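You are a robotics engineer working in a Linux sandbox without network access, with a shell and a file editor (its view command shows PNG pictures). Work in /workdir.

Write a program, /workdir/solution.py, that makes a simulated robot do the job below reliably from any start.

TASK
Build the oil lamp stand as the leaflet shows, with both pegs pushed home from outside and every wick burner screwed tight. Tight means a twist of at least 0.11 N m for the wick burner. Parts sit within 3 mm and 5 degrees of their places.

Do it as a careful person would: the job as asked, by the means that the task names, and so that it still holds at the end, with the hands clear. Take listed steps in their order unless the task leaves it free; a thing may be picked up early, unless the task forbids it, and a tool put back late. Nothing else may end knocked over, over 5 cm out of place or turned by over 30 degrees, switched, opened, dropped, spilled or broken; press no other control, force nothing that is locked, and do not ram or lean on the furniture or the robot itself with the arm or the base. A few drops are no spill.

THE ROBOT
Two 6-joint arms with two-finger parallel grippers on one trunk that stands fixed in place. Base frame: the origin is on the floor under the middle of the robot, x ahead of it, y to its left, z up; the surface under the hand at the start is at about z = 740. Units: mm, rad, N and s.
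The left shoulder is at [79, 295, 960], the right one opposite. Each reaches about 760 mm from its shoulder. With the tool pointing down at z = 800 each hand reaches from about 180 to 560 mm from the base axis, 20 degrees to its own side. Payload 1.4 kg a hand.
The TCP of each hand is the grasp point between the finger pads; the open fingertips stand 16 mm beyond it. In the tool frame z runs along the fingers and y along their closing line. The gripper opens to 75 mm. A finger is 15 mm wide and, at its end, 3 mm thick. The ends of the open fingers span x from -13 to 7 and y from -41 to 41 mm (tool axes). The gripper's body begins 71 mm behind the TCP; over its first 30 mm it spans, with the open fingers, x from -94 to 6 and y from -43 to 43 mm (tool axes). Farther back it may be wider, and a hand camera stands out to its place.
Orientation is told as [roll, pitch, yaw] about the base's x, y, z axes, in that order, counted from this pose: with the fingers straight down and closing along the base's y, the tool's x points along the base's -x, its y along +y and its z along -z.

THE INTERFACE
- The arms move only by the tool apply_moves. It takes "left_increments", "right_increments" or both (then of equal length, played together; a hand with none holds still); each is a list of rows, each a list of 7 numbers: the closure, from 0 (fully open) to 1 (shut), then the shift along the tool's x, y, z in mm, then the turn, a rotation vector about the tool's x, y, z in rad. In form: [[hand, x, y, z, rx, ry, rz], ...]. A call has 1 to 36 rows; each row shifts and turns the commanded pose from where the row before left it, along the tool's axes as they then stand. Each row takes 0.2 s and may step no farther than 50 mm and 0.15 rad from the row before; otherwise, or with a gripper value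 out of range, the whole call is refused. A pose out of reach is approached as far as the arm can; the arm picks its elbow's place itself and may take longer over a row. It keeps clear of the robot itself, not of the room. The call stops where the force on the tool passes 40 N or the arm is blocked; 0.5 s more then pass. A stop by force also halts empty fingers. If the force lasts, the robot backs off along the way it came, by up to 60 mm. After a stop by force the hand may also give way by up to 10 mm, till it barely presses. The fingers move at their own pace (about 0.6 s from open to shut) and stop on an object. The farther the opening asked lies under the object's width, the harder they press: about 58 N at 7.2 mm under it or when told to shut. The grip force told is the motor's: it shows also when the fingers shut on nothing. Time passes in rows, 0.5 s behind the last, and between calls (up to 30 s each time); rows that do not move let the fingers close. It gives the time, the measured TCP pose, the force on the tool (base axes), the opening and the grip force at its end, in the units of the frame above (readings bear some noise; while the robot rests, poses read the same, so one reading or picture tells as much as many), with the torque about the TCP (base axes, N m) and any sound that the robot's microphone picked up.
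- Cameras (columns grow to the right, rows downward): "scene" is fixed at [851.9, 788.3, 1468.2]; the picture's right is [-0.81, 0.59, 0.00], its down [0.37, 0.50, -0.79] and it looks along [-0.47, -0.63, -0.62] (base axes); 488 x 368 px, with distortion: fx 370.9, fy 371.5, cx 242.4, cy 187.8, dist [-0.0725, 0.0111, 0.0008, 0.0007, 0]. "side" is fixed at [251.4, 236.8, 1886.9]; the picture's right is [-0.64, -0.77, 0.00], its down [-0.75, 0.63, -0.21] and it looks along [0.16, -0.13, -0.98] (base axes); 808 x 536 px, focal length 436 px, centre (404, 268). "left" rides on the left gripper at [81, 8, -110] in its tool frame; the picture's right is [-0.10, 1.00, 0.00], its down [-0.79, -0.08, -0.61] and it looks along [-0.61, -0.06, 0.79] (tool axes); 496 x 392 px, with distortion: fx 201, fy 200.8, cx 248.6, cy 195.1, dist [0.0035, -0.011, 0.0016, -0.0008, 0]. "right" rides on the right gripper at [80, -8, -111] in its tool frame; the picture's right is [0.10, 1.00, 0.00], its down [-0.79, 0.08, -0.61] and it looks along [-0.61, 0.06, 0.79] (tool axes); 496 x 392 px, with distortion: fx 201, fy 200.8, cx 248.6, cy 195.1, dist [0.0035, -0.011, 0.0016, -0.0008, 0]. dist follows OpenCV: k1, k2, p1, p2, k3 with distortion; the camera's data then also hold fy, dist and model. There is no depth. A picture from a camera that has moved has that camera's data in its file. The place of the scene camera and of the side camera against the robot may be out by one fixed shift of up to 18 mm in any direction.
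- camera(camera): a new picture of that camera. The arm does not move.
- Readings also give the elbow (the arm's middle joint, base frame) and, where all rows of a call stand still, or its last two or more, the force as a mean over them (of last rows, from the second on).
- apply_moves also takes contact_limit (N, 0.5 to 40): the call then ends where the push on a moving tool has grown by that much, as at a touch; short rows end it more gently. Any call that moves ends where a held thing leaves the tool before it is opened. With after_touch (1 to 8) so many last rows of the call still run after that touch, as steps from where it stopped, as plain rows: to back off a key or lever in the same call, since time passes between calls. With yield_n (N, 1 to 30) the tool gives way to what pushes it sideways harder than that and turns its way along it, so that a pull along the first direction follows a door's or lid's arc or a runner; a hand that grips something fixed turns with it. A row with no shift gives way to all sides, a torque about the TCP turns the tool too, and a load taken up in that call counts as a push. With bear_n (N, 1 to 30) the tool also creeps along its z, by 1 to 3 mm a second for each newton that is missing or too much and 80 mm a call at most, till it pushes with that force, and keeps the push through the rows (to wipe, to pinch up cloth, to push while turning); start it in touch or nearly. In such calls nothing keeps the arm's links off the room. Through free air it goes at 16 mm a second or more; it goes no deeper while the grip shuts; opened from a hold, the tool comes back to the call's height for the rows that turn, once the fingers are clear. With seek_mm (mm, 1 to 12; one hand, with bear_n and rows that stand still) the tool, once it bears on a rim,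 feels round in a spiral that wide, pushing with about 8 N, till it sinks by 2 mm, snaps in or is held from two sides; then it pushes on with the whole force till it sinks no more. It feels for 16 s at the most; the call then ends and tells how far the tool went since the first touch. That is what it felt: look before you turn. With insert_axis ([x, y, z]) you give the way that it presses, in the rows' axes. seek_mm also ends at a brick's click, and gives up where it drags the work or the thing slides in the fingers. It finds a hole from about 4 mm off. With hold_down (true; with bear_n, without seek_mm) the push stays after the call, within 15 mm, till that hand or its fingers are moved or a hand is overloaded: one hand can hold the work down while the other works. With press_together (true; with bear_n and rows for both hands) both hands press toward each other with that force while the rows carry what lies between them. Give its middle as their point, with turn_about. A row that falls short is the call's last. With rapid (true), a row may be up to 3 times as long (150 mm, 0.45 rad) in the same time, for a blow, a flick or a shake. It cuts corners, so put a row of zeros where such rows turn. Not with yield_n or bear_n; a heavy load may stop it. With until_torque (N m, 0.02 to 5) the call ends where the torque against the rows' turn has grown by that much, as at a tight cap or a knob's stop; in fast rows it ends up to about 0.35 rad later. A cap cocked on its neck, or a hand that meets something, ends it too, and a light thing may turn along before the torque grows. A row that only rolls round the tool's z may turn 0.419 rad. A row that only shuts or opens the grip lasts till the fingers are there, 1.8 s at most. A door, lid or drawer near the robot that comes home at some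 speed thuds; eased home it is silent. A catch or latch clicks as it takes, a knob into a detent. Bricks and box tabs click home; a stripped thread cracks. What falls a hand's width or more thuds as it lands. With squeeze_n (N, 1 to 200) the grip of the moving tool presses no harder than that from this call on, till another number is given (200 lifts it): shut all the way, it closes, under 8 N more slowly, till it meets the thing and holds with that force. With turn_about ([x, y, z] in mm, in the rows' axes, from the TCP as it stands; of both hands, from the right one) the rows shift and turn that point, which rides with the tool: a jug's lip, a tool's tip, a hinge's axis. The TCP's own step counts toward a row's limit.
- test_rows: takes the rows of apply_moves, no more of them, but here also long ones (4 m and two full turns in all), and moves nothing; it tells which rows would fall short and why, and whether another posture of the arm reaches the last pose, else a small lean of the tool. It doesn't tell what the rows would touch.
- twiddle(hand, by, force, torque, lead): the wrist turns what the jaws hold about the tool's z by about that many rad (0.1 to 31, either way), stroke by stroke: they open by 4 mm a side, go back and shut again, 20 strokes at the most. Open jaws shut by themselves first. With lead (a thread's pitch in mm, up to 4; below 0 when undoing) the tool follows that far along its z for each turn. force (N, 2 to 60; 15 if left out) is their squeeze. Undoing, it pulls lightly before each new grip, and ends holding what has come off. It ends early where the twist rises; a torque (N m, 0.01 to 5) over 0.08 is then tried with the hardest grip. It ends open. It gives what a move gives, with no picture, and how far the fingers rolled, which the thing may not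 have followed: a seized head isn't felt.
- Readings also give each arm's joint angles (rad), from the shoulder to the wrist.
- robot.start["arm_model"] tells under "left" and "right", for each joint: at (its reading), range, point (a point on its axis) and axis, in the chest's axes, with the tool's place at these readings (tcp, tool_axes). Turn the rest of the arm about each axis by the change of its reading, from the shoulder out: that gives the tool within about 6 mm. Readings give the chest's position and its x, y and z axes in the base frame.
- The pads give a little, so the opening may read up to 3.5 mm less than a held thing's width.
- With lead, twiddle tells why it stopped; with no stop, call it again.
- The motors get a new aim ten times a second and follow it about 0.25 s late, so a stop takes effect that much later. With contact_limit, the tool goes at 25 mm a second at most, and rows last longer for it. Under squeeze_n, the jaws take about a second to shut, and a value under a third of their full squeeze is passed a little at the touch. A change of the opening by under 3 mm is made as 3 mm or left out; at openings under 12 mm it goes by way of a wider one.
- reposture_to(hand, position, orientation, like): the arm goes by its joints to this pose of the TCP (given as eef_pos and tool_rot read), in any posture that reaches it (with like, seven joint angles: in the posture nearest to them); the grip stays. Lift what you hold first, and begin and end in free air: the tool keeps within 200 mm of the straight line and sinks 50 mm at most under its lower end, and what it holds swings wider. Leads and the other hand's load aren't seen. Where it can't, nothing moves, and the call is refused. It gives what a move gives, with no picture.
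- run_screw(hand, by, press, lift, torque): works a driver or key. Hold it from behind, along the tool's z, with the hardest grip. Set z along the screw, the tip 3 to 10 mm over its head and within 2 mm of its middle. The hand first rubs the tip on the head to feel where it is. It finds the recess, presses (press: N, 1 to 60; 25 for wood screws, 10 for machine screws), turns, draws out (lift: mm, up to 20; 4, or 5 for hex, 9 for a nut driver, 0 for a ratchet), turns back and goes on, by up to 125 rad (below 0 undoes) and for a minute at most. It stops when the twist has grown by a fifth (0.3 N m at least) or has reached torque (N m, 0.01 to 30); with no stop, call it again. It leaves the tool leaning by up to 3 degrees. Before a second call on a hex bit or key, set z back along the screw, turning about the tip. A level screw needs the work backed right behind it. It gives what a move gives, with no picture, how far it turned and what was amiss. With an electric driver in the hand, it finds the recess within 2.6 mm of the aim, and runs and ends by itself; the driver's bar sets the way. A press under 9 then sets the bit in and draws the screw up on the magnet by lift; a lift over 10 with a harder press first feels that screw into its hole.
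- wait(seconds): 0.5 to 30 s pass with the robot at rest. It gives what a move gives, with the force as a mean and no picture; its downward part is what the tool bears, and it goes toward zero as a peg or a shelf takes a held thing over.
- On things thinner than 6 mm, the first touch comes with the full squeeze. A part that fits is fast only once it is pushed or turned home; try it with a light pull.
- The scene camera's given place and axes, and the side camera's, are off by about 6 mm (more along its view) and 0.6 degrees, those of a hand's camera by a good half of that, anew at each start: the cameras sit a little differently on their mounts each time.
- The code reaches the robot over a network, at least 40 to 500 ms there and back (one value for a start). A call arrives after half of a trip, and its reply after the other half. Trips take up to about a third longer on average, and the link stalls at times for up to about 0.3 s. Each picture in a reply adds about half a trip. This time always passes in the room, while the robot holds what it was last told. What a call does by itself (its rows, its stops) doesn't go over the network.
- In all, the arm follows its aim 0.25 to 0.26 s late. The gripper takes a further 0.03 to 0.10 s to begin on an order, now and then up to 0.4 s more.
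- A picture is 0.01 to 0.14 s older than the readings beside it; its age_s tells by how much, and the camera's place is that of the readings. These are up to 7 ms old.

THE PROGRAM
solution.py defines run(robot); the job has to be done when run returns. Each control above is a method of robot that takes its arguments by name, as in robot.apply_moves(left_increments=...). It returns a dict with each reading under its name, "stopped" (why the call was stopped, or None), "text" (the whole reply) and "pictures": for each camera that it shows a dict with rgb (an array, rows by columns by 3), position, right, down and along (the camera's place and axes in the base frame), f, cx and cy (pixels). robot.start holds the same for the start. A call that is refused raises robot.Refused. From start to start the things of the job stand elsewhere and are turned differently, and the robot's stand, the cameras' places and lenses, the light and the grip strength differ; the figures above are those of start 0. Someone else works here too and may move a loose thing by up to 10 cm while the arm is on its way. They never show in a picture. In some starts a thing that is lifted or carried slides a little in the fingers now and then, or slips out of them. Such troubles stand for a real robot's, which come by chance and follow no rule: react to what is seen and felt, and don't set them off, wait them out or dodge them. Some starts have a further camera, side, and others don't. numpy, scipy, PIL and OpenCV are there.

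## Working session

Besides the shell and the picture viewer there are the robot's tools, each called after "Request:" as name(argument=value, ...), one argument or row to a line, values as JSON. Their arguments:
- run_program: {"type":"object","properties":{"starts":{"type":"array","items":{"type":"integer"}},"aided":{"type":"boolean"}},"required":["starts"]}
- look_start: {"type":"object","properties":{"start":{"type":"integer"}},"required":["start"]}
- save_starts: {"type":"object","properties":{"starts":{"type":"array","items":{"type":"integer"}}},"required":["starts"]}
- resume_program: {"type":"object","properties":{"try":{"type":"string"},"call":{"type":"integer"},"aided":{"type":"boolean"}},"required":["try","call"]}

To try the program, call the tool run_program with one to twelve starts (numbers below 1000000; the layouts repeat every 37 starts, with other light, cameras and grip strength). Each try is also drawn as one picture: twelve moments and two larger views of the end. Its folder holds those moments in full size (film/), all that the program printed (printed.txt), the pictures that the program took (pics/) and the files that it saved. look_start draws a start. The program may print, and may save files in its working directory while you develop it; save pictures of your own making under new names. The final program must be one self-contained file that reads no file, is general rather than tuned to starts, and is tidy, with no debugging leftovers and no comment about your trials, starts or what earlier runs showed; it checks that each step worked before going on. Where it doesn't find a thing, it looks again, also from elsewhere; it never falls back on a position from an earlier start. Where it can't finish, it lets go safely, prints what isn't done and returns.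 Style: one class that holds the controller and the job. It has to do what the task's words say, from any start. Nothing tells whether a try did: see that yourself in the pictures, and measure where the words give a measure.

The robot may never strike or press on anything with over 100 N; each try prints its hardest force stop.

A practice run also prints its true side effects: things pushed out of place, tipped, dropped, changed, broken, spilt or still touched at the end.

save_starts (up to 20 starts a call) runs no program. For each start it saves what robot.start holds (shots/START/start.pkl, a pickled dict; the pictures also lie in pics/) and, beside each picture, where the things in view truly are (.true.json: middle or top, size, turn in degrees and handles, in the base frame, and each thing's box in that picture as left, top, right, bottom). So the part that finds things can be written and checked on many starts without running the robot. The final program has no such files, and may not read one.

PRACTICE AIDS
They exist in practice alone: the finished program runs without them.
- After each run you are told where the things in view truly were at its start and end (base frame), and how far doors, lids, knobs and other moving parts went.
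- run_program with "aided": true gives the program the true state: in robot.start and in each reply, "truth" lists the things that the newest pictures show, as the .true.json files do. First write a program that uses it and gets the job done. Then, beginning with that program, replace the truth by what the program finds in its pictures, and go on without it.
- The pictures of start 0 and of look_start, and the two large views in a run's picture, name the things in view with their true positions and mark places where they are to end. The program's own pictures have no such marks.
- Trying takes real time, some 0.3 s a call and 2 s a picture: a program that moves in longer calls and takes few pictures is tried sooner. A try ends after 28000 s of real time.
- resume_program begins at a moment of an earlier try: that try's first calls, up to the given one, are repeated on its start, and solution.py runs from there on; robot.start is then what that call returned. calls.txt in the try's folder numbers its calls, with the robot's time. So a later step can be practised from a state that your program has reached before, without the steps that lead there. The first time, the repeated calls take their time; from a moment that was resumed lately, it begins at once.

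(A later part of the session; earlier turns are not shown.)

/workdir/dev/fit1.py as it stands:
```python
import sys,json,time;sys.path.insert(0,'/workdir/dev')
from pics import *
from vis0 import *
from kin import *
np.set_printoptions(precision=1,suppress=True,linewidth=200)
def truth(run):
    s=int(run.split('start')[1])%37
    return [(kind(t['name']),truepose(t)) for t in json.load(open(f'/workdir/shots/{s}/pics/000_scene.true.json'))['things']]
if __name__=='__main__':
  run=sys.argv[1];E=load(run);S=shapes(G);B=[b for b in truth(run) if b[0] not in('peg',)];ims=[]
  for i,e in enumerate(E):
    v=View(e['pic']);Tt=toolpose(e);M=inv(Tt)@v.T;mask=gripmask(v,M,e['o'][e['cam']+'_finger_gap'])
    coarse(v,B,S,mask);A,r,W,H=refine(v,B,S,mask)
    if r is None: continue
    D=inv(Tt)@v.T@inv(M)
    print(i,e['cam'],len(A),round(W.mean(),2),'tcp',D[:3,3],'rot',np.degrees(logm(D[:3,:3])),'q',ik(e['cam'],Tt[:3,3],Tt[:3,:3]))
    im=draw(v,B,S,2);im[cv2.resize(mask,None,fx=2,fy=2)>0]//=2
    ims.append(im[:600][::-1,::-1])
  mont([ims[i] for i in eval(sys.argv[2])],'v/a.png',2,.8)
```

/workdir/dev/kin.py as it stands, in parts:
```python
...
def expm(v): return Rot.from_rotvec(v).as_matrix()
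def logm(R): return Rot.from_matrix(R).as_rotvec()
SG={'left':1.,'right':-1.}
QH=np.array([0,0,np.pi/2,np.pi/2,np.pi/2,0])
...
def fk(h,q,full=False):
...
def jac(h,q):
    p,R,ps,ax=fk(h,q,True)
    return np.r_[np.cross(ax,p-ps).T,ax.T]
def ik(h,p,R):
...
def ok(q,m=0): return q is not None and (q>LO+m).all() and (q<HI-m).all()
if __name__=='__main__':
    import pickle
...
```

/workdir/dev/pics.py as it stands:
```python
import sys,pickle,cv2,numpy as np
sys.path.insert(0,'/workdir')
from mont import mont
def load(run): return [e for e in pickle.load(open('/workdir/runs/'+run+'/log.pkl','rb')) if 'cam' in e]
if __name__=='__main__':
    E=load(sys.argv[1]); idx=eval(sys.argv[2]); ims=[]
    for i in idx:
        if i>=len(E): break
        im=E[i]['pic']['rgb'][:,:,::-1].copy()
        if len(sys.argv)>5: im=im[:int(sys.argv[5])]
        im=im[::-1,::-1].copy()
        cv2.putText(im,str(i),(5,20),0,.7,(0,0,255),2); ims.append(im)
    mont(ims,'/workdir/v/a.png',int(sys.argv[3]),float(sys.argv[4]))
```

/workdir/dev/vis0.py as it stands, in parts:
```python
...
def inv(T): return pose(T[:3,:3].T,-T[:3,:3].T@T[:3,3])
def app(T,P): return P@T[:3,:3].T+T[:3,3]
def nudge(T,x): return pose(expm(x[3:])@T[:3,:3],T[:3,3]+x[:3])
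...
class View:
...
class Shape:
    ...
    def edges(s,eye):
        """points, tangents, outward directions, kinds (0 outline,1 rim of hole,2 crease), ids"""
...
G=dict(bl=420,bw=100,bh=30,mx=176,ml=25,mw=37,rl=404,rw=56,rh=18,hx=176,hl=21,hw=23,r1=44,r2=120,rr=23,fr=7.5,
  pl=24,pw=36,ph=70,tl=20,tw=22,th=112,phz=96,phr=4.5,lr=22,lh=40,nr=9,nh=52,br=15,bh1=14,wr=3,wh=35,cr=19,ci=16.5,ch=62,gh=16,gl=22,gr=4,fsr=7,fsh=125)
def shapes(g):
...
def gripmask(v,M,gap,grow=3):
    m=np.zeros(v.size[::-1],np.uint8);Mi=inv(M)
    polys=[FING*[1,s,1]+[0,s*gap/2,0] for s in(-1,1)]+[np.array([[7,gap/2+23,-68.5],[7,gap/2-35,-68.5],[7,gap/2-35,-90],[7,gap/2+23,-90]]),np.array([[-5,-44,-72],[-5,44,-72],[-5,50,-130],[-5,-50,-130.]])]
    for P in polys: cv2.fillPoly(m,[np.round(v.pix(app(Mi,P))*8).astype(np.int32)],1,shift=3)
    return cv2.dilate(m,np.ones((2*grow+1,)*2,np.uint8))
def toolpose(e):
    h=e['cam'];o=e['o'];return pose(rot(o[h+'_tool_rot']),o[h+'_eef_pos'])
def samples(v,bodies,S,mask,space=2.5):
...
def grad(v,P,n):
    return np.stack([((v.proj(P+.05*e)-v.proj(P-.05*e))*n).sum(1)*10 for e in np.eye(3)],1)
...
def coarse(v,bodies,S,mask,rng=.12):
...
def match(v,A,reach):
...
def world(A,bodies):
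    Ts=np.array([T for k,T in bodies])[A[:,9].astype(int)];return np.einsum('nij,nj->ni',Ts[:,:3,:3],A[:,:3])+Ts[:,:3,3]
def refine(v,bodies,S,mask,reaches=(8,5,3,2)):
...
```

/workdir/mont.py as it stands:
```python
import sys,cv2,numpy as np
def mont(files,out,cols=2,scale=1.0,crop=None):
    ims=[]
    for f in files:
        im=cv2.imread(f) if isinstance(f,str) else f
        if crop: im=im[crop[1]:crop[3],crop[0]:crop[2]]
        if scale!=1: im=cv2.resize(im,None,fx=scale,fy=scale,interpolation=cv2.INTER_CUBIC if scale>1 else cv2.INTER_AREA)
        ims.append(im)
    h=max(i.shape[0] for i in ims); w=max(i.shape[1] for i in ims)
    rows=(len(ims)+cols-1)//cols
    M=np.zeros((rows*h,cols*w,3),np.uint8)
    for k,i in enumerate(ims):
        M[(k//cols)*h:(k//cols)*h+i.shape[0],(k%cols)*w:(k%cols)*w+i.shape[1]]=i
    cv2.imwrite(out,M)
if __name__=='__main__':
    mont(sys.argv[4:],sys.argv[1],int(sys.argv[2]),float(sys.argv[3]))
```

View /workdir/v/a.png

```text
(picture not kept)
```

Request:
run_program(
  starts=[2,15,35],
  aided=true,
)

```text
start 2: the program ran to its end; ended at 450 s after 171 calls; force stops 0; side effects: none; picture: runs/007_start2/film.png
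truly, at the start (base frame, mm): lamp stand base middle [456.0, -8.0, 755.0], turned -88.0 degrees; lamp rail middle [327.0, 12.0, 749.0], turned -87.0 degrees; stand post middle [567.0, 16.0, 796.0], turned -144.0 degrees; locking peg middle [244.0, 170.0, 748.0], turned -94.0 degrees; stand post middle [299.0, -338.0, 796.0], turned -166.0 degrees; locking peg middle [238.0, -9.0, 748.0], turned -83.0 degrees; green oil lamp middle [456.0, 414.0, 766.0], turned 78.0 degrees; glass chimney middle [556.0, 177.0, 771.0], turned 41.0 degrees; yellow oil lamp middle [600.0, 300.0, 766.0], turned -78.0 degrees; glass chimney middle [314.0, 494.0, 771.0], turned 32.0 degrees; yellow oil lamp middle [365.0, -288.0, 766.0], turned 89.0 degrees; glass chimney middle [607.0, -313.0, 771.0], turned 3.0 degrees; green oil lamp middle [407.0, -467.0, 766.0], turned -136.0 degrees; glass chimney middle [434.0, -355.0, 771.0], turned -17.0 degrees; crescent finial middle [274.0, -418.0, 828.0], turned 94.0 degrees; wick burner middle [353.0, 334.0, 757.0], turned 103.0 degrees
truly, at the end (base frame, mm): lamp stand base middle [456.0, -8.0, 755.0], turned -88.0 degrees; lamp rail middle [327.0, 12.0, 749.0], turned -87.0 degrees; stand post middle [567.0, 16.0, 796.0], turned -144.0 degrees; locking peg middle [244.0, 170.0, 748.0], turned -94.0 degrees; stand post middle [299.0, -338.0, 796.0], turned -166.0 degrees; locking peg middle [238.0, -9.0, 748.0], turned -83.0 degrees; green oil lamp middle [456.0, 414.0, 766.0], turned 78.0 degrees; glass chimney middle [556.0, 177.0, 771.0], turned 41.0 degrees; yellow oil lamp middle [600.0, 300.0, 766.0], turned -78.0 degrees; glass chimney middle [314.0, 494.0, 771.0], turned 32.0 degrees; yellow oil lamp middle [365.0, -288.0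, 766.0], turned 89.0 degrees; glass chimney middle [607.0, -313.0, 771.0], turned 3.0 degrees; green oil lamp middle [407.0, -467.0, 766.0], turned -136.0 degrees; glass chimney middle [434.0, -355.0, 771.0], turned -17.0 degrees; crescent finial middle [274.0, -418.0, 828.0], turned 94.0 degrees; wick burner middle [353.0, 334.0, 757.0], turned 103.0 degrees

start 15: the program ran to its end; ended at 473 s after 170 calls; force stops 0; side effects: none; picture: runs/007_start15/film.png
truly, at the start (base frame, mm): lamp stand base middle [456.0, 20.0, 755.0], turned -90.0 degrees; lamp rail middle [334.0, 25.0, 749.0], turned -92.0 degrees; stand post middle [556.0, 43.0, 796.0], turned 114.0 degrees; locking peg middle [237.0, 22.0, 748.0], turned -114.0 degrees; stand post middle [559.0, -13.0, 796.0], turned 150.0 degrees; locking peg middle [254.0, -76.0, 748.0], turned -103.0 degrees; green oil lamp middle [577.0, 174.0, 766.0], turned 91.0 degrees; glass chimney middle [403.0, 308.0, 771.0], turned 64.0 degrees; yellow oil lamp middle [322.0, 466.0, 766.0], turned 27.0 degrees; glass chimney middle [394.0, 441.0, 771.0], turned -68.0 degrees; yellow oil lamp middle [325.0, -261.0, 766.0], turned 78.0 degrees; glass chimney middle [401.0, -329.0, 771.0], turned -12.0 degrees; green oil lamp middle [438.0, -259.0, 766.0], turned -24.0 degrees; glass chimney middle [595.0, -225.0, 771.0], turned -138.0 degrees; crescent finial middle [460.0, -424.0, 828.0], turned 13.0 degrees; wick burner middle [228.0, 220.0, 757.0], turned 85.0 degrees
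truly, at the end (base frame, mm): lamp stand base middle [456.0, 20.0, 755.0], turned -90.0 degrees; lamp rail middle [334.0, 25.0, 749.0], turned -92.0 degrees; stand post middle [556.0, 43.0, 796.0], turned 114.0 degrees; locking peg middle [237.0, 22.0, 748.0], turned -114.0 degrees; stand post middle [559.0, -13.0, 796.0], turned 150.0 degrees; locking peg middle [254.0, -76.0, 748.0], turned -103.0 degrees; green oil lamp middle [577.0, 174.0, 766.0], turned 91.0 degrees; glass chimney middle [403.0, 308.0, 771.0], turned 64.0 degrees; yellow oil lamp middle [322.0, 466.0, 766.0], turned 27.0 degrees; glass chimney middle [394.0, 441.0, 771.0], turned -68.0 degrees; yellow oil lamp middle [325.0, -261.0, 766.0], turned 78.0 degrees; glass chimney middle [401.0, -329.0, 771.0], turned -12.0 degrees; green oil lamp middle [438.0, -259.0, 766.0], turned -24.0 degrees; glass chimney middle [595.0, -225.0, 771.0], turned -138.0 degrees; crescent finial middle [460.0, -424.0, 828.0], turned 13.0 degrees; wick burner middle [228.0, 220.0, 757.0], turned 85.0 degrees

start 35: the program ran to its end; ended at 501 s after 171 calls; force stops 0; side effects: none; picture: runs/007_start35/film.png
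truly, at the start (base frame, mm): lamp stand base middle [404.0, -7.0, 755.0], turned -91.0 degrees; lamp rail middle [304.0, -53.0, 749.0], turned -91.0 degrees; stand post middle [518.0, 359.0, 796.0], turned -83.0 degrees; locking peg middle [222.0, 132.0, 748.0], turned -100.0 degrees; stand post middle [625.0, -192.0, 796.0], turned -90.0 degrees; locking peg middle [184.0, 3.0, 748.0], turned -96.0 degrees; green oil lamp middle [527.0, 65.0, 766.0], turned 35.0 degrees; glass chimney middle [386.0, 317.0, 771.0], turned -127.0 degrees; yellow oil lamp middle [536.0, 219.0, 766.0], turned 2.0 degrees; glass chimney middle [194.0, 253.0, 771.0], turned -175.0 degrees; yellow oil lamp middle [511.0, -114.0, 766.0], turned 106.0 degrees; glass chimney middle [363.0, -312.0, 771.0], turned 8.0 degrees; green oil lamp middle [535.0, -460.0, 766.0], turned 4.0 degrees; glass chimney middle [660.0, -374.0, 771.0], turned 12.0 degrees; crescent finial middle [374.0, -450.0, 828.0], turned 163.0 degrees; wick burner middle [276.0, 215.0, 757.0], turned 70.0 degrees
truly, at the end (base frame, mm): lamp stand base middle [404.0, -7.0, 755.0], turned -91.0 degrees; lamp rail middle [304.0, -53.0, 749.0], turned -91.0 degrees; stand post middle [518.0, 359.0, 796.0], turned -83.0 degrees; locking peg middle [222.0, 132.0, 748.0], turned -100.0 degrees; stand post middle [625.0, -192.0, 796.0], turned -90.0 degrees; locking peg middle [184.0, 3.0, 748.0], turned -96.0 degrees; green oil lamp middle [527.0, 65.0, 766.0], turned 35.0 degrees; glass chimney middle [386.0, 317.0, 771.0], turned -127.0 degrees; yellow oil lamp middle [536.0, 219.0, 766.0], turned 2.0 degrees; glass chimney middle [194.0, 253.0, 771.0], turned -175.0 degrees; yellow oil lamp middle [511.0, -114.0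, 766.0], turned 106.0 degrees; glass chimney middle [363.0, -312.0, 771.0], turned 8.0 degrees; green oil lamp middle [535.0, -460.0, 766.0], turned 4.0 degrees; glass chimney middle [660.0, -374.0, 771.0], turned 12.0 degrees; crescent finial middle [374.0, -450.0, 828.0], turned 163.0 degrees; wick burner middle [276.0, 215.0, 757.0], turned 70.0 degrees
```

```bash
cd /workdir; cat > dev/ba.py <<'E'
import sys,json,time;sys.path.insert(0,'/workdir/dev')
from pics import *
import vis0
from vis0 import *
from kin import *
from fit1 import truth
np.set_printoptions(precision=2,suppress=True,linewidth=200)
G.update(r1=47,r2=125,rr=23)
def parts(g,k,eye): return shapes(g)[k]
runs=sys.argv[1:];D=[];S=shapes(G)
for run in runs:
    B=[list(b) for b in truth(run) if b[0]!='peg'];V=[]
    for e in load(run):
        v=View(e['pic']);v.e=e;Tt=toolpose(e);M=inv(Tt)@v.T;v.mask=gripmask(v,M,e['o'][e['cam']+'_finger_gap'])
        coarse(v,B,S,v.mask);A,r,W,H=refine(v,B,S,v.mask)
        if r is not None and len(A)>400 and W.mean()>.2: V.append(v)
    D.append((B,V));print(run,len(V))
keys=[k for k in G if k not in('bl','rl','gh','gl','gr')]
def local(S,k,eye,ids):
    E=S[k].edges(eye);idx=np.searchsorted(E[:,10],ids);idx=np.minimum(idx,len(E)-1);return E[idx,:3],E[idx,10]==ids
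for it,reach in enumerate((4,3,2,2,2)):
    S=shapes(G);Sd=[]
    for k in keys:
        for eps in(1e-4,-1e-4):
            s=shapes({**G,k:G[k]+eps})
            if all(len(s[n].rows)==len(S[n].rows) for n in S):break
        Sd.append((s,eps))
    dep={n:[i for i,(s,eps) in enumerate(Sd) if len(s[n].rows)==len(S[n].rows) and not np.array_equal(s[n].rows,S[n].rows)] for n in S}
    for s in [S]+[a for a,b in Sd]:
        for n in s: s[n].rows=np.array(s[n].rows)
    nk=len(keys);N=nk+sum(3*len(B) for B,V in D);HH=np.eye(N)*1e-3;HH[:nk,:nk]+=np.eye(nk);bb=np.zeros(N);back=[];o=nk;rs=[]
    for B,V in D:
        for v in V:
            A=samples(v,B,S,v.mask);d,w=match(v,A,reach);P=world(A,B);g=grad(v,P,A[:,5:7]);Jc=-np.c_[g,np.cross(P-v.T[:3,3],g)];J=np.zeros((len(A),N))
            for j,(k,T) in enumerate(B):
                m=A[:,9]==j
                if not m.any(): continue
                J[m,o+3*j:o+3*j+2]=g[m,:2]
                if k in('base','rail','post'): J[m,o+3*j+2]=np.cross(P[m]-T[:3,3],g[m])[:,2]/100
                eye=app(inv(T),v.T[:3,3])
                for i in dep[k]:
                    p,okk=local(Sd[i][0],k,eye,A[m,8]);dp=(p-A[m,:3])/Sd[i][1];okk&=np.abs(dp).max(1)<3
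                    J[m,i]=((dp@T[:3,:3].T)*g[m]).sum(1)*okk
            W=w/(1+(d/(reach/3))**2)**2;Hc=Jc.T@(Jc*W[:,None])+np.eye(6)*1e-3;X=np.linalg.solve(Hc,Jc.T@(np.c_[J,d]*W[:,None]));Jx=J.T@(Jc*W[:,None])
            HH+=J.T@(J*W[:,None])-Jx@X[:,:-1];bb+=J.T@(W*d)-Jx@X[:,-1];back.append((v,X));rs.append(np.median(np.abs(d[w>.3])));v.H=Hc
        HH[o:o+3,o:o+3]+=np.eye(3)*1e4
        o+=3*len(B)
    x=np.linalg.solve(HH,bb)
    for v,X in back: v.T=nudge(v.T,X[:,-1]-X[:,:-1]@x)
    for i,k in enumerate(keys): G[k]+=x[i]
    o=nk
    for B,V in D:
        for j,b in enumerate(B): y=x[o+3*j:o+3*j+3];b[1]=nudge(b[1],np.r_[y[:2],0,0,0,y[2]/100])
        o+=3*len(B)
    print(it,np.mean(rs))
print({k:round(float(v),2) for k,v in G.items()})
for run,(B,V) in zip(runs,D):
    print(run,np.array([b[1][:2,3]-t[1][:2,3] for b,t in zip(B,[b for b in truth(run) if b[0]!='peg'])]).round(1).tolist())
    pickle.dump((G,B,[dict(T=v.T,T0=v.T0,H=v.H,e=v.e) for v in V]),open('runs/'+run+'/ba.pkl','wb'))
E
time python3 dev/ba.py 006_start1 007_start2 007_start15 007_start35
```

```text
006_start1 23
007_start2 78
007_start15 78
007_start35 78
0 0.36889025595053626
1 0.216315054316581
2 0.18911001206545977
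3 0.17847464681541408
4 0.17298548439597342
{'bl': 420.0, 'bw': 99.78, 'bh': 27.22, 'mx': 178.04, 'ml': 24.76, 'mw': 36.5, 'rl': 404.0, 'rw': 56.19, 'rh': 15.76, 'hx': 177.98, 'hl': 20.81, 'hw': 22.78, 'r1': 47.99, 'r2': 124.99, 'rr': 22.78, 'fr': 7.03, 'pl': 23.58, 'pw': 35.49, 'ph': 68.04, 'tl': 19.57, 'tw': 21.49, 'th': 108.26, 'phz': 95.52, 'phr': 3.9, 'lr': 21.81, 'lh': 38.39, 'nr': 8.68, 'nh': 48.95, 'br': 15.02, 'bh1': 11.3, 'wr': 3.22, 'wh': 33.13, 'cr': 19.07, 'ci': 16.06, 'ch': 59.66, 'gh': 16.0, 'gl': 22.0, 'gr': 4.0, 'fsr': 6.76, 'fsh': 124.1}
006_start1 [[0.0, -0.0], [-0.7, 0.7], [-0.5, 0.1], [-1.1, 0.8], [0.3, 0.5], [0.6, 1.2], [-0.2, 0.3], [0.5, 0.6], [-1.0, 0.3], [-0.1, 1.7], [-0.8, 0.3], [-1.1, 0.3], [-0.9, 0.6], [-1.3, 0.3]]
007_start2 [[-0.0, -0.0], [0.0, 0.3], [0.3, 0.4], [0.5, 0.4], [-0.1, 0.4], [0.1, -0.2], [0.3, 0.7], [-0.2, 1.9], [0.5, 0.1], [-0.8, 0.3], [0.7, 0.8], [-0.1, 0.7], [1.4, 0.4], [-1.0, -0.2]]
007_start15 [[-0.0, -0.0], [0.1, -0.4], [0.3, -0.1], [0.3, 0.3], [0.2, -0.3], [0.1, -0.3], [-0.6, 0.9], [0.2, -0.2], [0.6, -0.3], [0.5, 0.3], [-0.2, -0.2], [-1.0, -0.1], [-0.3, 0.3], [0.2, -0.1]]
007_start35 [[0.0, 0.0], [0.3, -0.9], [-0.8, -0.1], [-0.1, 0.2], [-0.8, -0.1], [-0.5, 0.0], [0.1, 0.4], [-0.4, -0.3], [0.4, -0.4], [0.5, -0.1], [-0.3, 0.6], [-1.1, 0.7], [0.3, 0.1], [-0.5, -0.2]]
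real	1m19.710s
user	1m52.832s
sys	0m1.990s
```

```bash
cd /workdir; cat > dev/cal.py <<'E'
import sys;sys.path.insert(0,'/workdir/dev')
import pickle
from vis0 import *
from kin import *
from scipy.optimize import least_squares
np.set_printoptions(precision=2,suppress=True,linewidth=200)
MASS=[(1,1.47,[80,0,1092]),(2,.98,[200,0,1280]),(3,.47,[330,0,1240]),(4,.40,[330,0,1200]),(5,.65,[325,0,1135])]
def grav(h,q):
    s=SG[h];p,R,ps,ax=fk(h,q,True);tau=np.zeros(6)
    P=np.array([[60,300*s,919],[80,300*s,960],[80,300*s,1224],[325,300*s,1284],[325,300*s,1210],[325,300*s,1174.7]],float)
    Rj=np.eye(3);Rs=[]
    A=np.array([[0,0,-s],[0,1,0],[0,1,0],[0,1,0],[s,0,0],[0,0,s]],float)
    for j in range(6): Rj=Rj@expm(A[j]*(q[j]-QH[j]));Rs.append(Rj)
    for j,m,c in MASS:
        c=ps[j]+Rs[j]@(np.array(c)+[0,300*s,0]-P[j])
        tau[:j+1]+=(np.cross(c-ps[:j+1],[0,0,-9.81*m/1000])*ax[:j+1]).sum(1)
    return tau
def data(run,h):
    G,B,V=pickle.load(open('runs/'+run+'/ba.pkl','rb'));V=[v for v in V if v['e']['cam']==h]
    M=np.mean([inv(toolpose(v['e']))@v['T0'] for v in V],0);u,_,w=np.linalg.svd(M[:3,:3]);M[:3,:3]=u@w
    for v in V:
        v['T'][2,3]+=2.3
        Tt=v['T0']@inv(M);v['q']=ik(h,Tt[:3,3],Tt[:3,:3]);v['tau']=grav(h,v['q']);v['J']=jac(h,v['q']);v['Tt']=Tt
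        Tr=v['T']@inv(M);v['d']=np.r_[Tr[:3,3]-Tt[:3,3],logm(Tr[:3,:3]@Tt[:3,:3].T)];v['dq']=np.linalg.solve(v['J'],v['d'])
    return V,M
if __name__=='__main__':
  for run in('007_start2','007_start15','007_start35'):
    for h in SG:
        V,M=data(run,h);V=V[2:];print(run,h,'rot',np.degrees(np.mean([v['Tt'][:3,:3].T@v['d'][3:] for v in V],0)),'pos',np.mean([v['d'][:3] for v in V],0))
        for name in('off','off+mount','off+mount+base','off+mount+comp','off+mount+comp+gain','off+mount+comp+sign','off+mount+comp+sign+gain+base'):
            A=[];y=[]
            for v in V:
                R=v['Tt'][:3,:3];J=v['J'];c=[J/1000]
                if 'mount' in name: c.append(np.block([[R,0*R],[0*R,R/1000]]))
                if 'comp' in name: c.append((J*v['tau'])[:,1:5]/1000)
                if 'sign' in name: c.append((J*np.tanh(v['tau']/.03))[:,1:]/1000)
                if 'gain' in name: c.append((J*(v['q']-QH))/1000)
                if 'base' in name: p=v['Tt'][:3,3]-[60,300*SG[h],960];c.append(np.block([[np.eye(3),np.cross(np.eye(3),p).T/1000],[0*R,np.eye(3)/1000]]))
                W=np.diag([1,1,1,250,250,250]);A.append(W@np.hstack(c));y.append(W@v['d'])
            A=np.concatenate(A);y=np.concatenate(y);w=np.ones(len(y))
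            for it in range(4):
                x=np.linalg.solve(A.T@(A*w[:,None])+np.eye(A.shape[1])*1e-3,A.T@(w*y));r=(y-A@x).reshape(-1,6);w=np.repeat(1/(1+(r**2).sum(1)/6),6)
            print('  ',name,np.median(np.abs(r),0)*1.48,x.round(0).astype(int).tolist() if name in('off+mount+comp','off+mount+comp+sign') else '')
E
python3 dev/cal.py
```

```text
007_start2 left rot [-0.44  2.62 -2.06] pos [-0.99  8.49 -1.55]
   off [3.18 4.45 3.6  1.52 1.55 1.03] 
   off+mount [2.27 4.83 3.46 1.35 0.74 0.72] 
   off+mount+base [0.86 1.34 0.76 0.54 0.69 0.74] 
   off+mount+comp [1.42 4.52 1.74 1.43 1.95 0.66] [-9, 53, -59, 51, 30, 11, 0, 0, -3, 2, 7, -11, -2, 5, 14, -27]
   off+mount+comp+gain [1.23 1.98 1.69 1.3  2.06 1.41] 
   off+mount+comp+sign [1.58 4.38 1.72 1.46 1.36 0.7 ] [-9, 28, -34, 50, 30, 11, 0, 0, -4, 2, 7, -11, -2, 6, 8, -48, 28, -34, 2, 4, 0]
   off+mount+comp+sign+gain+base [0.46 0.97 0.52 0.29 0.56 0.68] 
007_start2 right rot [ 1.03 -1.39 -1.4 ] pos [-0.13  3.94  1.68]
   off [3.77 2.1  2.19 2.91 1.85 0.77] 
   off+mount [0.76 1.36 1.71 1.21 0.98 1.08] 
   off+mount+base [0.6  1.1  0.63 0.87 0.59 0.98] 
   off+mount+comp [0.65 1.29 0.98 1.07 1.24 1.06] [10, -32, 37, -34, 13, -6, -3, 3, -2, 4, -14, -6, 2, -2, 9, 3]
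   off+mount+comp+gain [0.86 1.2  1.01 1.1  1.32 1.08] 
   off+mount+comp+sign [0.7  1.46 0.84 1.04 1.33 1.08] [10, -15, 22, -36, 13, -6, -3, 3, -2, 4, -14, -6, 2, -4, 6, 2, -15, 22, 2, 0, 0]
   off+mount+comp+sign+gain+base [0.44 0.72 0.53 0.43 0.41 0.67] 
007_start15 left rot [-0.68  1.93  2.87] pos [ 4.    4.75 -2.91]
   off [3.   4.43 2.77 1.94 1.34 0.81] 
   off+mount [2.05 4.17 2.77 2.45 0.59 0.74] 
   off+mount+base [0.68 1.2  0.79 0.63 0.67 0.72] 
   off+mount+comp [1.88 3.99 1.49 1.84 1.51 0.68] [0, 45, -58, 41, 23, -27, -2, 4, 1, -5, 5, 27, -2, 4, 11, -23]
   off+mount+comp+gain [1.24 1.86 1.62 1.88 1.68 1.88] 
   off+mount+comp+sign [1.91 3.49 1.53 1.71 1.37 0.73] [0, 23, -33, 40, 24, -27, -2, 4, 1, -5, 6, 27, -2, 6, 4, -52, 23, -33, 2, 5, 0]
   off+mount+comp+sign+gain+base [0.53 0.95 0.56 0.36 0.37 0.59] 
007_start15 right rot [ 2.4   0.05 -1.59] pos [-0.22  0.7   1.79]
   off [1.17 1.59 1.04 1.97 1.93 1.  ] 
   off+mount [1.44 1.19 1.11 1.67 1.16 0.87] 
   off+mount+base [0.59 1.3  0.5  0.87 0.86 0.88] 
   off+mount+comp [1.48 1.2  0.63 1.72 1.   0.85] [26, -22, 19, -23, 57, -1, 1, 1, -1, 8, 2, -1, 1, -1, 7, 9]
   off+mount+comp+gain [1.27 1.21 0.65 1.75 1.02 0.58] 
   off+mount+comp+sign [1.49 1.17 0.62 1.79 0.96 0.87] [26, -11, 11, -23, 57, -1, 1, 1, -1, 8, 3, -1, 1, -1, 7, -1, -11, 11, 0, 2, 0]
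   off+mount+comp+sign+gain+base [0.41 0.66 0.49 0.38 0.34 0.61] 
007_start35 left rot [-0.2  -1.31  3.59] pos [ 0.99 -2.44  5.36]
   off [1.39 3.   2.27 1.83 1.71 0.81] 
   off+mount [1.38 1.14 1.83 0.83 1.31 0.97] 
   off+mount+base [0.78 1.07 0.66 0.81 0.62 0.87] 
   off+mount+comp [0.93 1.13 0.83 1.19 1.27 0.99] [4, -33, 11, -27, -10, -28, -3, 1, -5, -4, -9, 28, 2, 3, 6, 11]
   off+mount+comp+gain [0.84 1.06 0.91 1.35 1.09 0.91] 
   off+mount+comp+sign [0.92 1.34 0.72 1.33 1.14 0.96] [4, -16, 7, -28, -10, -28, -3, 1, -6, -4, -9, 28, 2, 2, 2, 5, -16, 7, 2, 1, 0]
   off+mount+comp+sign+gain+base [0.65 0.6  0.44 0.47 0.53 0.66] 
007_start35 right rot [ 0.92 -1.89  0.76] pos [ 3.26  3.47 -0.88]
   off [2.07 4.42 3.33 0.98 0.83 1.07] 
   off+mount [2.06 2.95 2.46 0.97 1.11 0.99] 
   off+mount+base [0.6  0.91 0.88 0.69 0.66 0.86] 
   off+mount+comp [1.27 2.93 1.44 0.85 1.37 0.98] [16, -65, 75, -81, 22, 15, -3, -1, -1, 0, -1, 15, 3, -3, 11, 23]
   off+mount+comp+gain [0.94 1.96 1.21 0.88 1.5  1.82] 
   off+mount+comp+sign [1.28 2.76 1.25 1.02 1.45 0.99] [16, -32, 46, -82, 22, 15, -3, -1, -1, 0, -1, 15, 3, -6, 7, 5, -32, 46, 2, 3, 0]
   off+mount+comp+sign+gain+base [0.54 0.69 0.41 0.39 0.51 0.58] 
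```

```bash
cd /workdir; cat > dev/cal2.py <<'E'
from cal import *
def rfit(A,y,lam=1e-3):
    n=len(A);k=A[0].shape[0];A=np.concatenate(A);y=np.concatenate(y);w=np.ones(len(y))
    for it in range(4):
        Hi=np.linalg.inv(A.T@(A*w[:,None])+np.eye(A.shape[1])*lam);x=Hi@A.T@(w*y);r=(y-A@x)
        lev=np.einsum('ij,jk,ik->i',A,Hi,A)*w;loo=(r/(1-lev)).reshape(-1,k)
        w=np.repeat(1/(1+(r.reshape(-1,k)**2).mean(1)/(3*np.median(r**2))/2),k)
    return x,np.median(np.abs(loo))*1.48,loo
if __name__=='__main__':
  for run in('007_start2','007_start15','007_start35'):
    for h in SG:
        V,M=data(run,h);V=V[2:];print(run,h,'meas sd',np.median([np.sqrt(np.diag(np.linalg.inv(v['H'])))*.5 for v in V],0)*[1,1,1,1e3,1e3,1e3])
        for name in('off','off+base','off+mount+base','off+mount+base+comp','off+mount+base+sign','off+mount+base+gain','off+mount+base+comp+sign','off+mount+base+comp+sign+gain'):
            A=[];y=[];A2=[];y2=[]
            for v in V:
                R=v['Tt'][:3,:3];J=v['J'];c=[J/1000]
                if 'mount' in name: c.append(np.block([[R,0*R],[0*R,R/1000]]))
                if 'comp' in name: c.append((J*v['tau'])[:,1:5]/1000)
                if 'sign' in name: c.append((J*np.tanh(v['tau']/.02))[:,3:]/1000)
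                if 'gain' in name: c.append((J*(v['q']-QH))/1000)
                if 'base' in name: p=v['Tt'][:3,3]-[60,300*SG[h],960];c.append(np.block([[np.eye(3),np.cross(np.eye(3),p).T/1000],[0*R,np.eye(3)/1000]]))
                c=np.hstack(c);A.append(c[3:]*1000);y.append(v['d'][3:]*1000);A2.append(c[:3]);y2.append(v['d'][:3])
            x,s,_=rfit(A,y);x2,s2,_=rfit(A2,y2,1e-4)
            print('   %-30s rot %.1f mrad pos %.2f'%(name,s,s2),(x.round().astype(int).tolist(),x2.round().astype(int).tolist()) if name=='off+mount+base' else '')
E
python3 dev/cal2.py
```

```text
007_start2 left meas sd [0.26 0.17 0.19 0.53 0.92 0.29]
   off                            rot 4.6 mrad pos 3.31 
   off+base                       rot 4.8 mrad pos 2.18 
   off+mount+base                 rot 2.5 mrad pos 0.88 ([-1, 24, 24, 24, 23, 15, 0, 0, 0, 1, 8, -15, 0, 0, 0, 0, -16, 1], [0, 11, 8, 63, 16, 0, 3, -2, -7, 0, 0, 0, 16, -2, -5, 0, -18, 0])
   off+mount+base+comp            rot 2.6 mrad pos 0.75 
   off+mount+base+sign            rot 2.0 mrad pos 0.83 
   off+mount+base+gain            rot 2.4 mrad pos 0.69 
   off+mount+base+comp+sign       rot 1.9 mrad pos 0.75 
   off+mount+base+comp+sign+gain  rot 1.9 mrad pos 0.71 
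007_start2 right meas sd [0.25 0.17 0.23 0.6  0.97 0.37]
   off                            rot 5.4 mrad pos 1.73 
   off+base                       rot 4.3 mrad pos 1.52 
   off+mount+base                 rot 3.0 mrad pos 0.79 ([2, -6, -6, -6, 12, -9, 0, 0, 0, 3, -11, -9, 0, 0, 0, 3, -11, 2], [2, 25, 3, -24, 7, 0, -4, 2, -1, 0, 0, 0, -5, 0, 1, 9, -20, 2])
   off+mount+base+comp            rot 3.1 mrad pos 0.64 
   off+mount+base+sign            rot 3.0 mrad pos 0.68 
   off+mount+base+gain            rot 2.7 mrad pos 0.59 
   off+mount+base+comp+sign       rot 2.8 mrad pos 0.62 
   off+mount+base+comp+sign+gain  rot 2.4 mrad pos 0.62 
007_start15 left meas sd [0.25 0.18 0.18 0.62 0.93 0.35]
   off                            rot 3.7 mrad pos 2.45 
   off+base                       rot 3.3 mrad pos 1.03 
   off+mount+base                 rot 2.9 mrad pos 0.95 ([-1, 20, 20, 20, 15, -28, 0, 0, 0, -4, 6, 28, 0, 0, 0, -1, -22, 1], [-1, 19, 2, 51, 9, 0, -1, 4, -4, 0, 0, 0, 12, -5, -6, -4, -23, 1])
   off+mount+base+comp            rot 2.2 mrad pos 0.79 
   off+mount+base+sign            rot 2.1 mrad pos 0.88 
   off+mount+base+gain            rot 2.2 mrad pos 0.77 
   off+mount+base+comp+sign       rot 2.0 mrad pos 0.81 
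   off+mount+base+comp+sign+gain  rot 1.9 mrad pos 0.86 
007_start15 right meas sd [0.24 0.17 0.19 0.58 0.88 0.33]
   off                            rot 4.9 mrad pos 1.21 
   off+base                       rot 5.0 mrad pos 1.02 
   off+mount+base                 rot 3.5 mrad pos 0.66 ([8, -2, -2, -2, 56, -5, 0, 0, 0, 5, 6, -5, 0, 0, 0, 4, -18, 8], [7, 24, 2, -12, 54, 0, 1, 1, -4, 0, 0, 0, -3, 4, -2, 13, -23, 7])
   off+mount+base+comp            rot 2.4 mrad pos 0.59 
   off+mount+base+sign            rot 2.9 mrad pos 0.69 
   off+mount+base+gain            rot 2.1 mrad pos 0.51 
   off+mount+base+comp+sign       rot 2.2 mrad pos 0.58 
   off+mount+base+comp+sign+gain  rot 2.1 mrad pos 0.49 
007_start35 left meas sd [0.24 0.16 0.17 0.54 0.83 0.31]
   off                            rot 5.2 mrad pos 1.92 
   off+base                       rot 4.2 mrad pos 1.16 
   off+mount+base                 rot 3.2 mrad pos 0.76 ([-4, -4, -4, -4, -18, -33, 0, 0, 0, 1, -8, 33, 0, 0, 0, 7, -13, 4], [-3, 28, -1, -10, -17, 0, -3, 4, -9, 0, 0, 0, -4, -3, -3, -5, -27, 3])
   off+mount+base+comp            rot 3.0 mrad pos 0.62 
   off+mount+base+sign            rot 2.9 mrad pos 0.68 
   off+mount+base+gain            rot 2.4 mrad pos 0.68 
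   off+mount+base+comp+sign       rot 2.9 mrad pos 0.62 
   off+mount+base+comp+sign+gain  rot 2.4 mrad pos 0.66 
007_start35 right meas sd [0.2  0.16 0.17 0.53 0.77 0.28]
   off                            rot 3.5 mrad pos 2.34 
   off+base                       rot 3.6 mrad pos 2.90 
   off+mount+base                 rot 3.4 mrad pos 0.70 ([2, -20, -20, -20, 21, 10, 0, 0, 0, -2, 2, 10, 0, 0, 0, -1, -2, 2], [2, 21, -4, -50, 24, 0, -5, -2, 1, 0, 0, 0, -12, 1, 1, 5, -16, 2])
   off+mount+base+comp            rot 2.8 mrad pos 0.52 
   off+mount+base+sign            rot 2.3 mrad pos 0.54 
   off+mount+base+gain            rot 2.1 mrad pos 0.53 
   off+mount+base+comp+sign       rot 2.5 mrad pos 0.49 
   off+mount+base+comp+sign+gain  rot 2.1 mrad pos 0.53 
```

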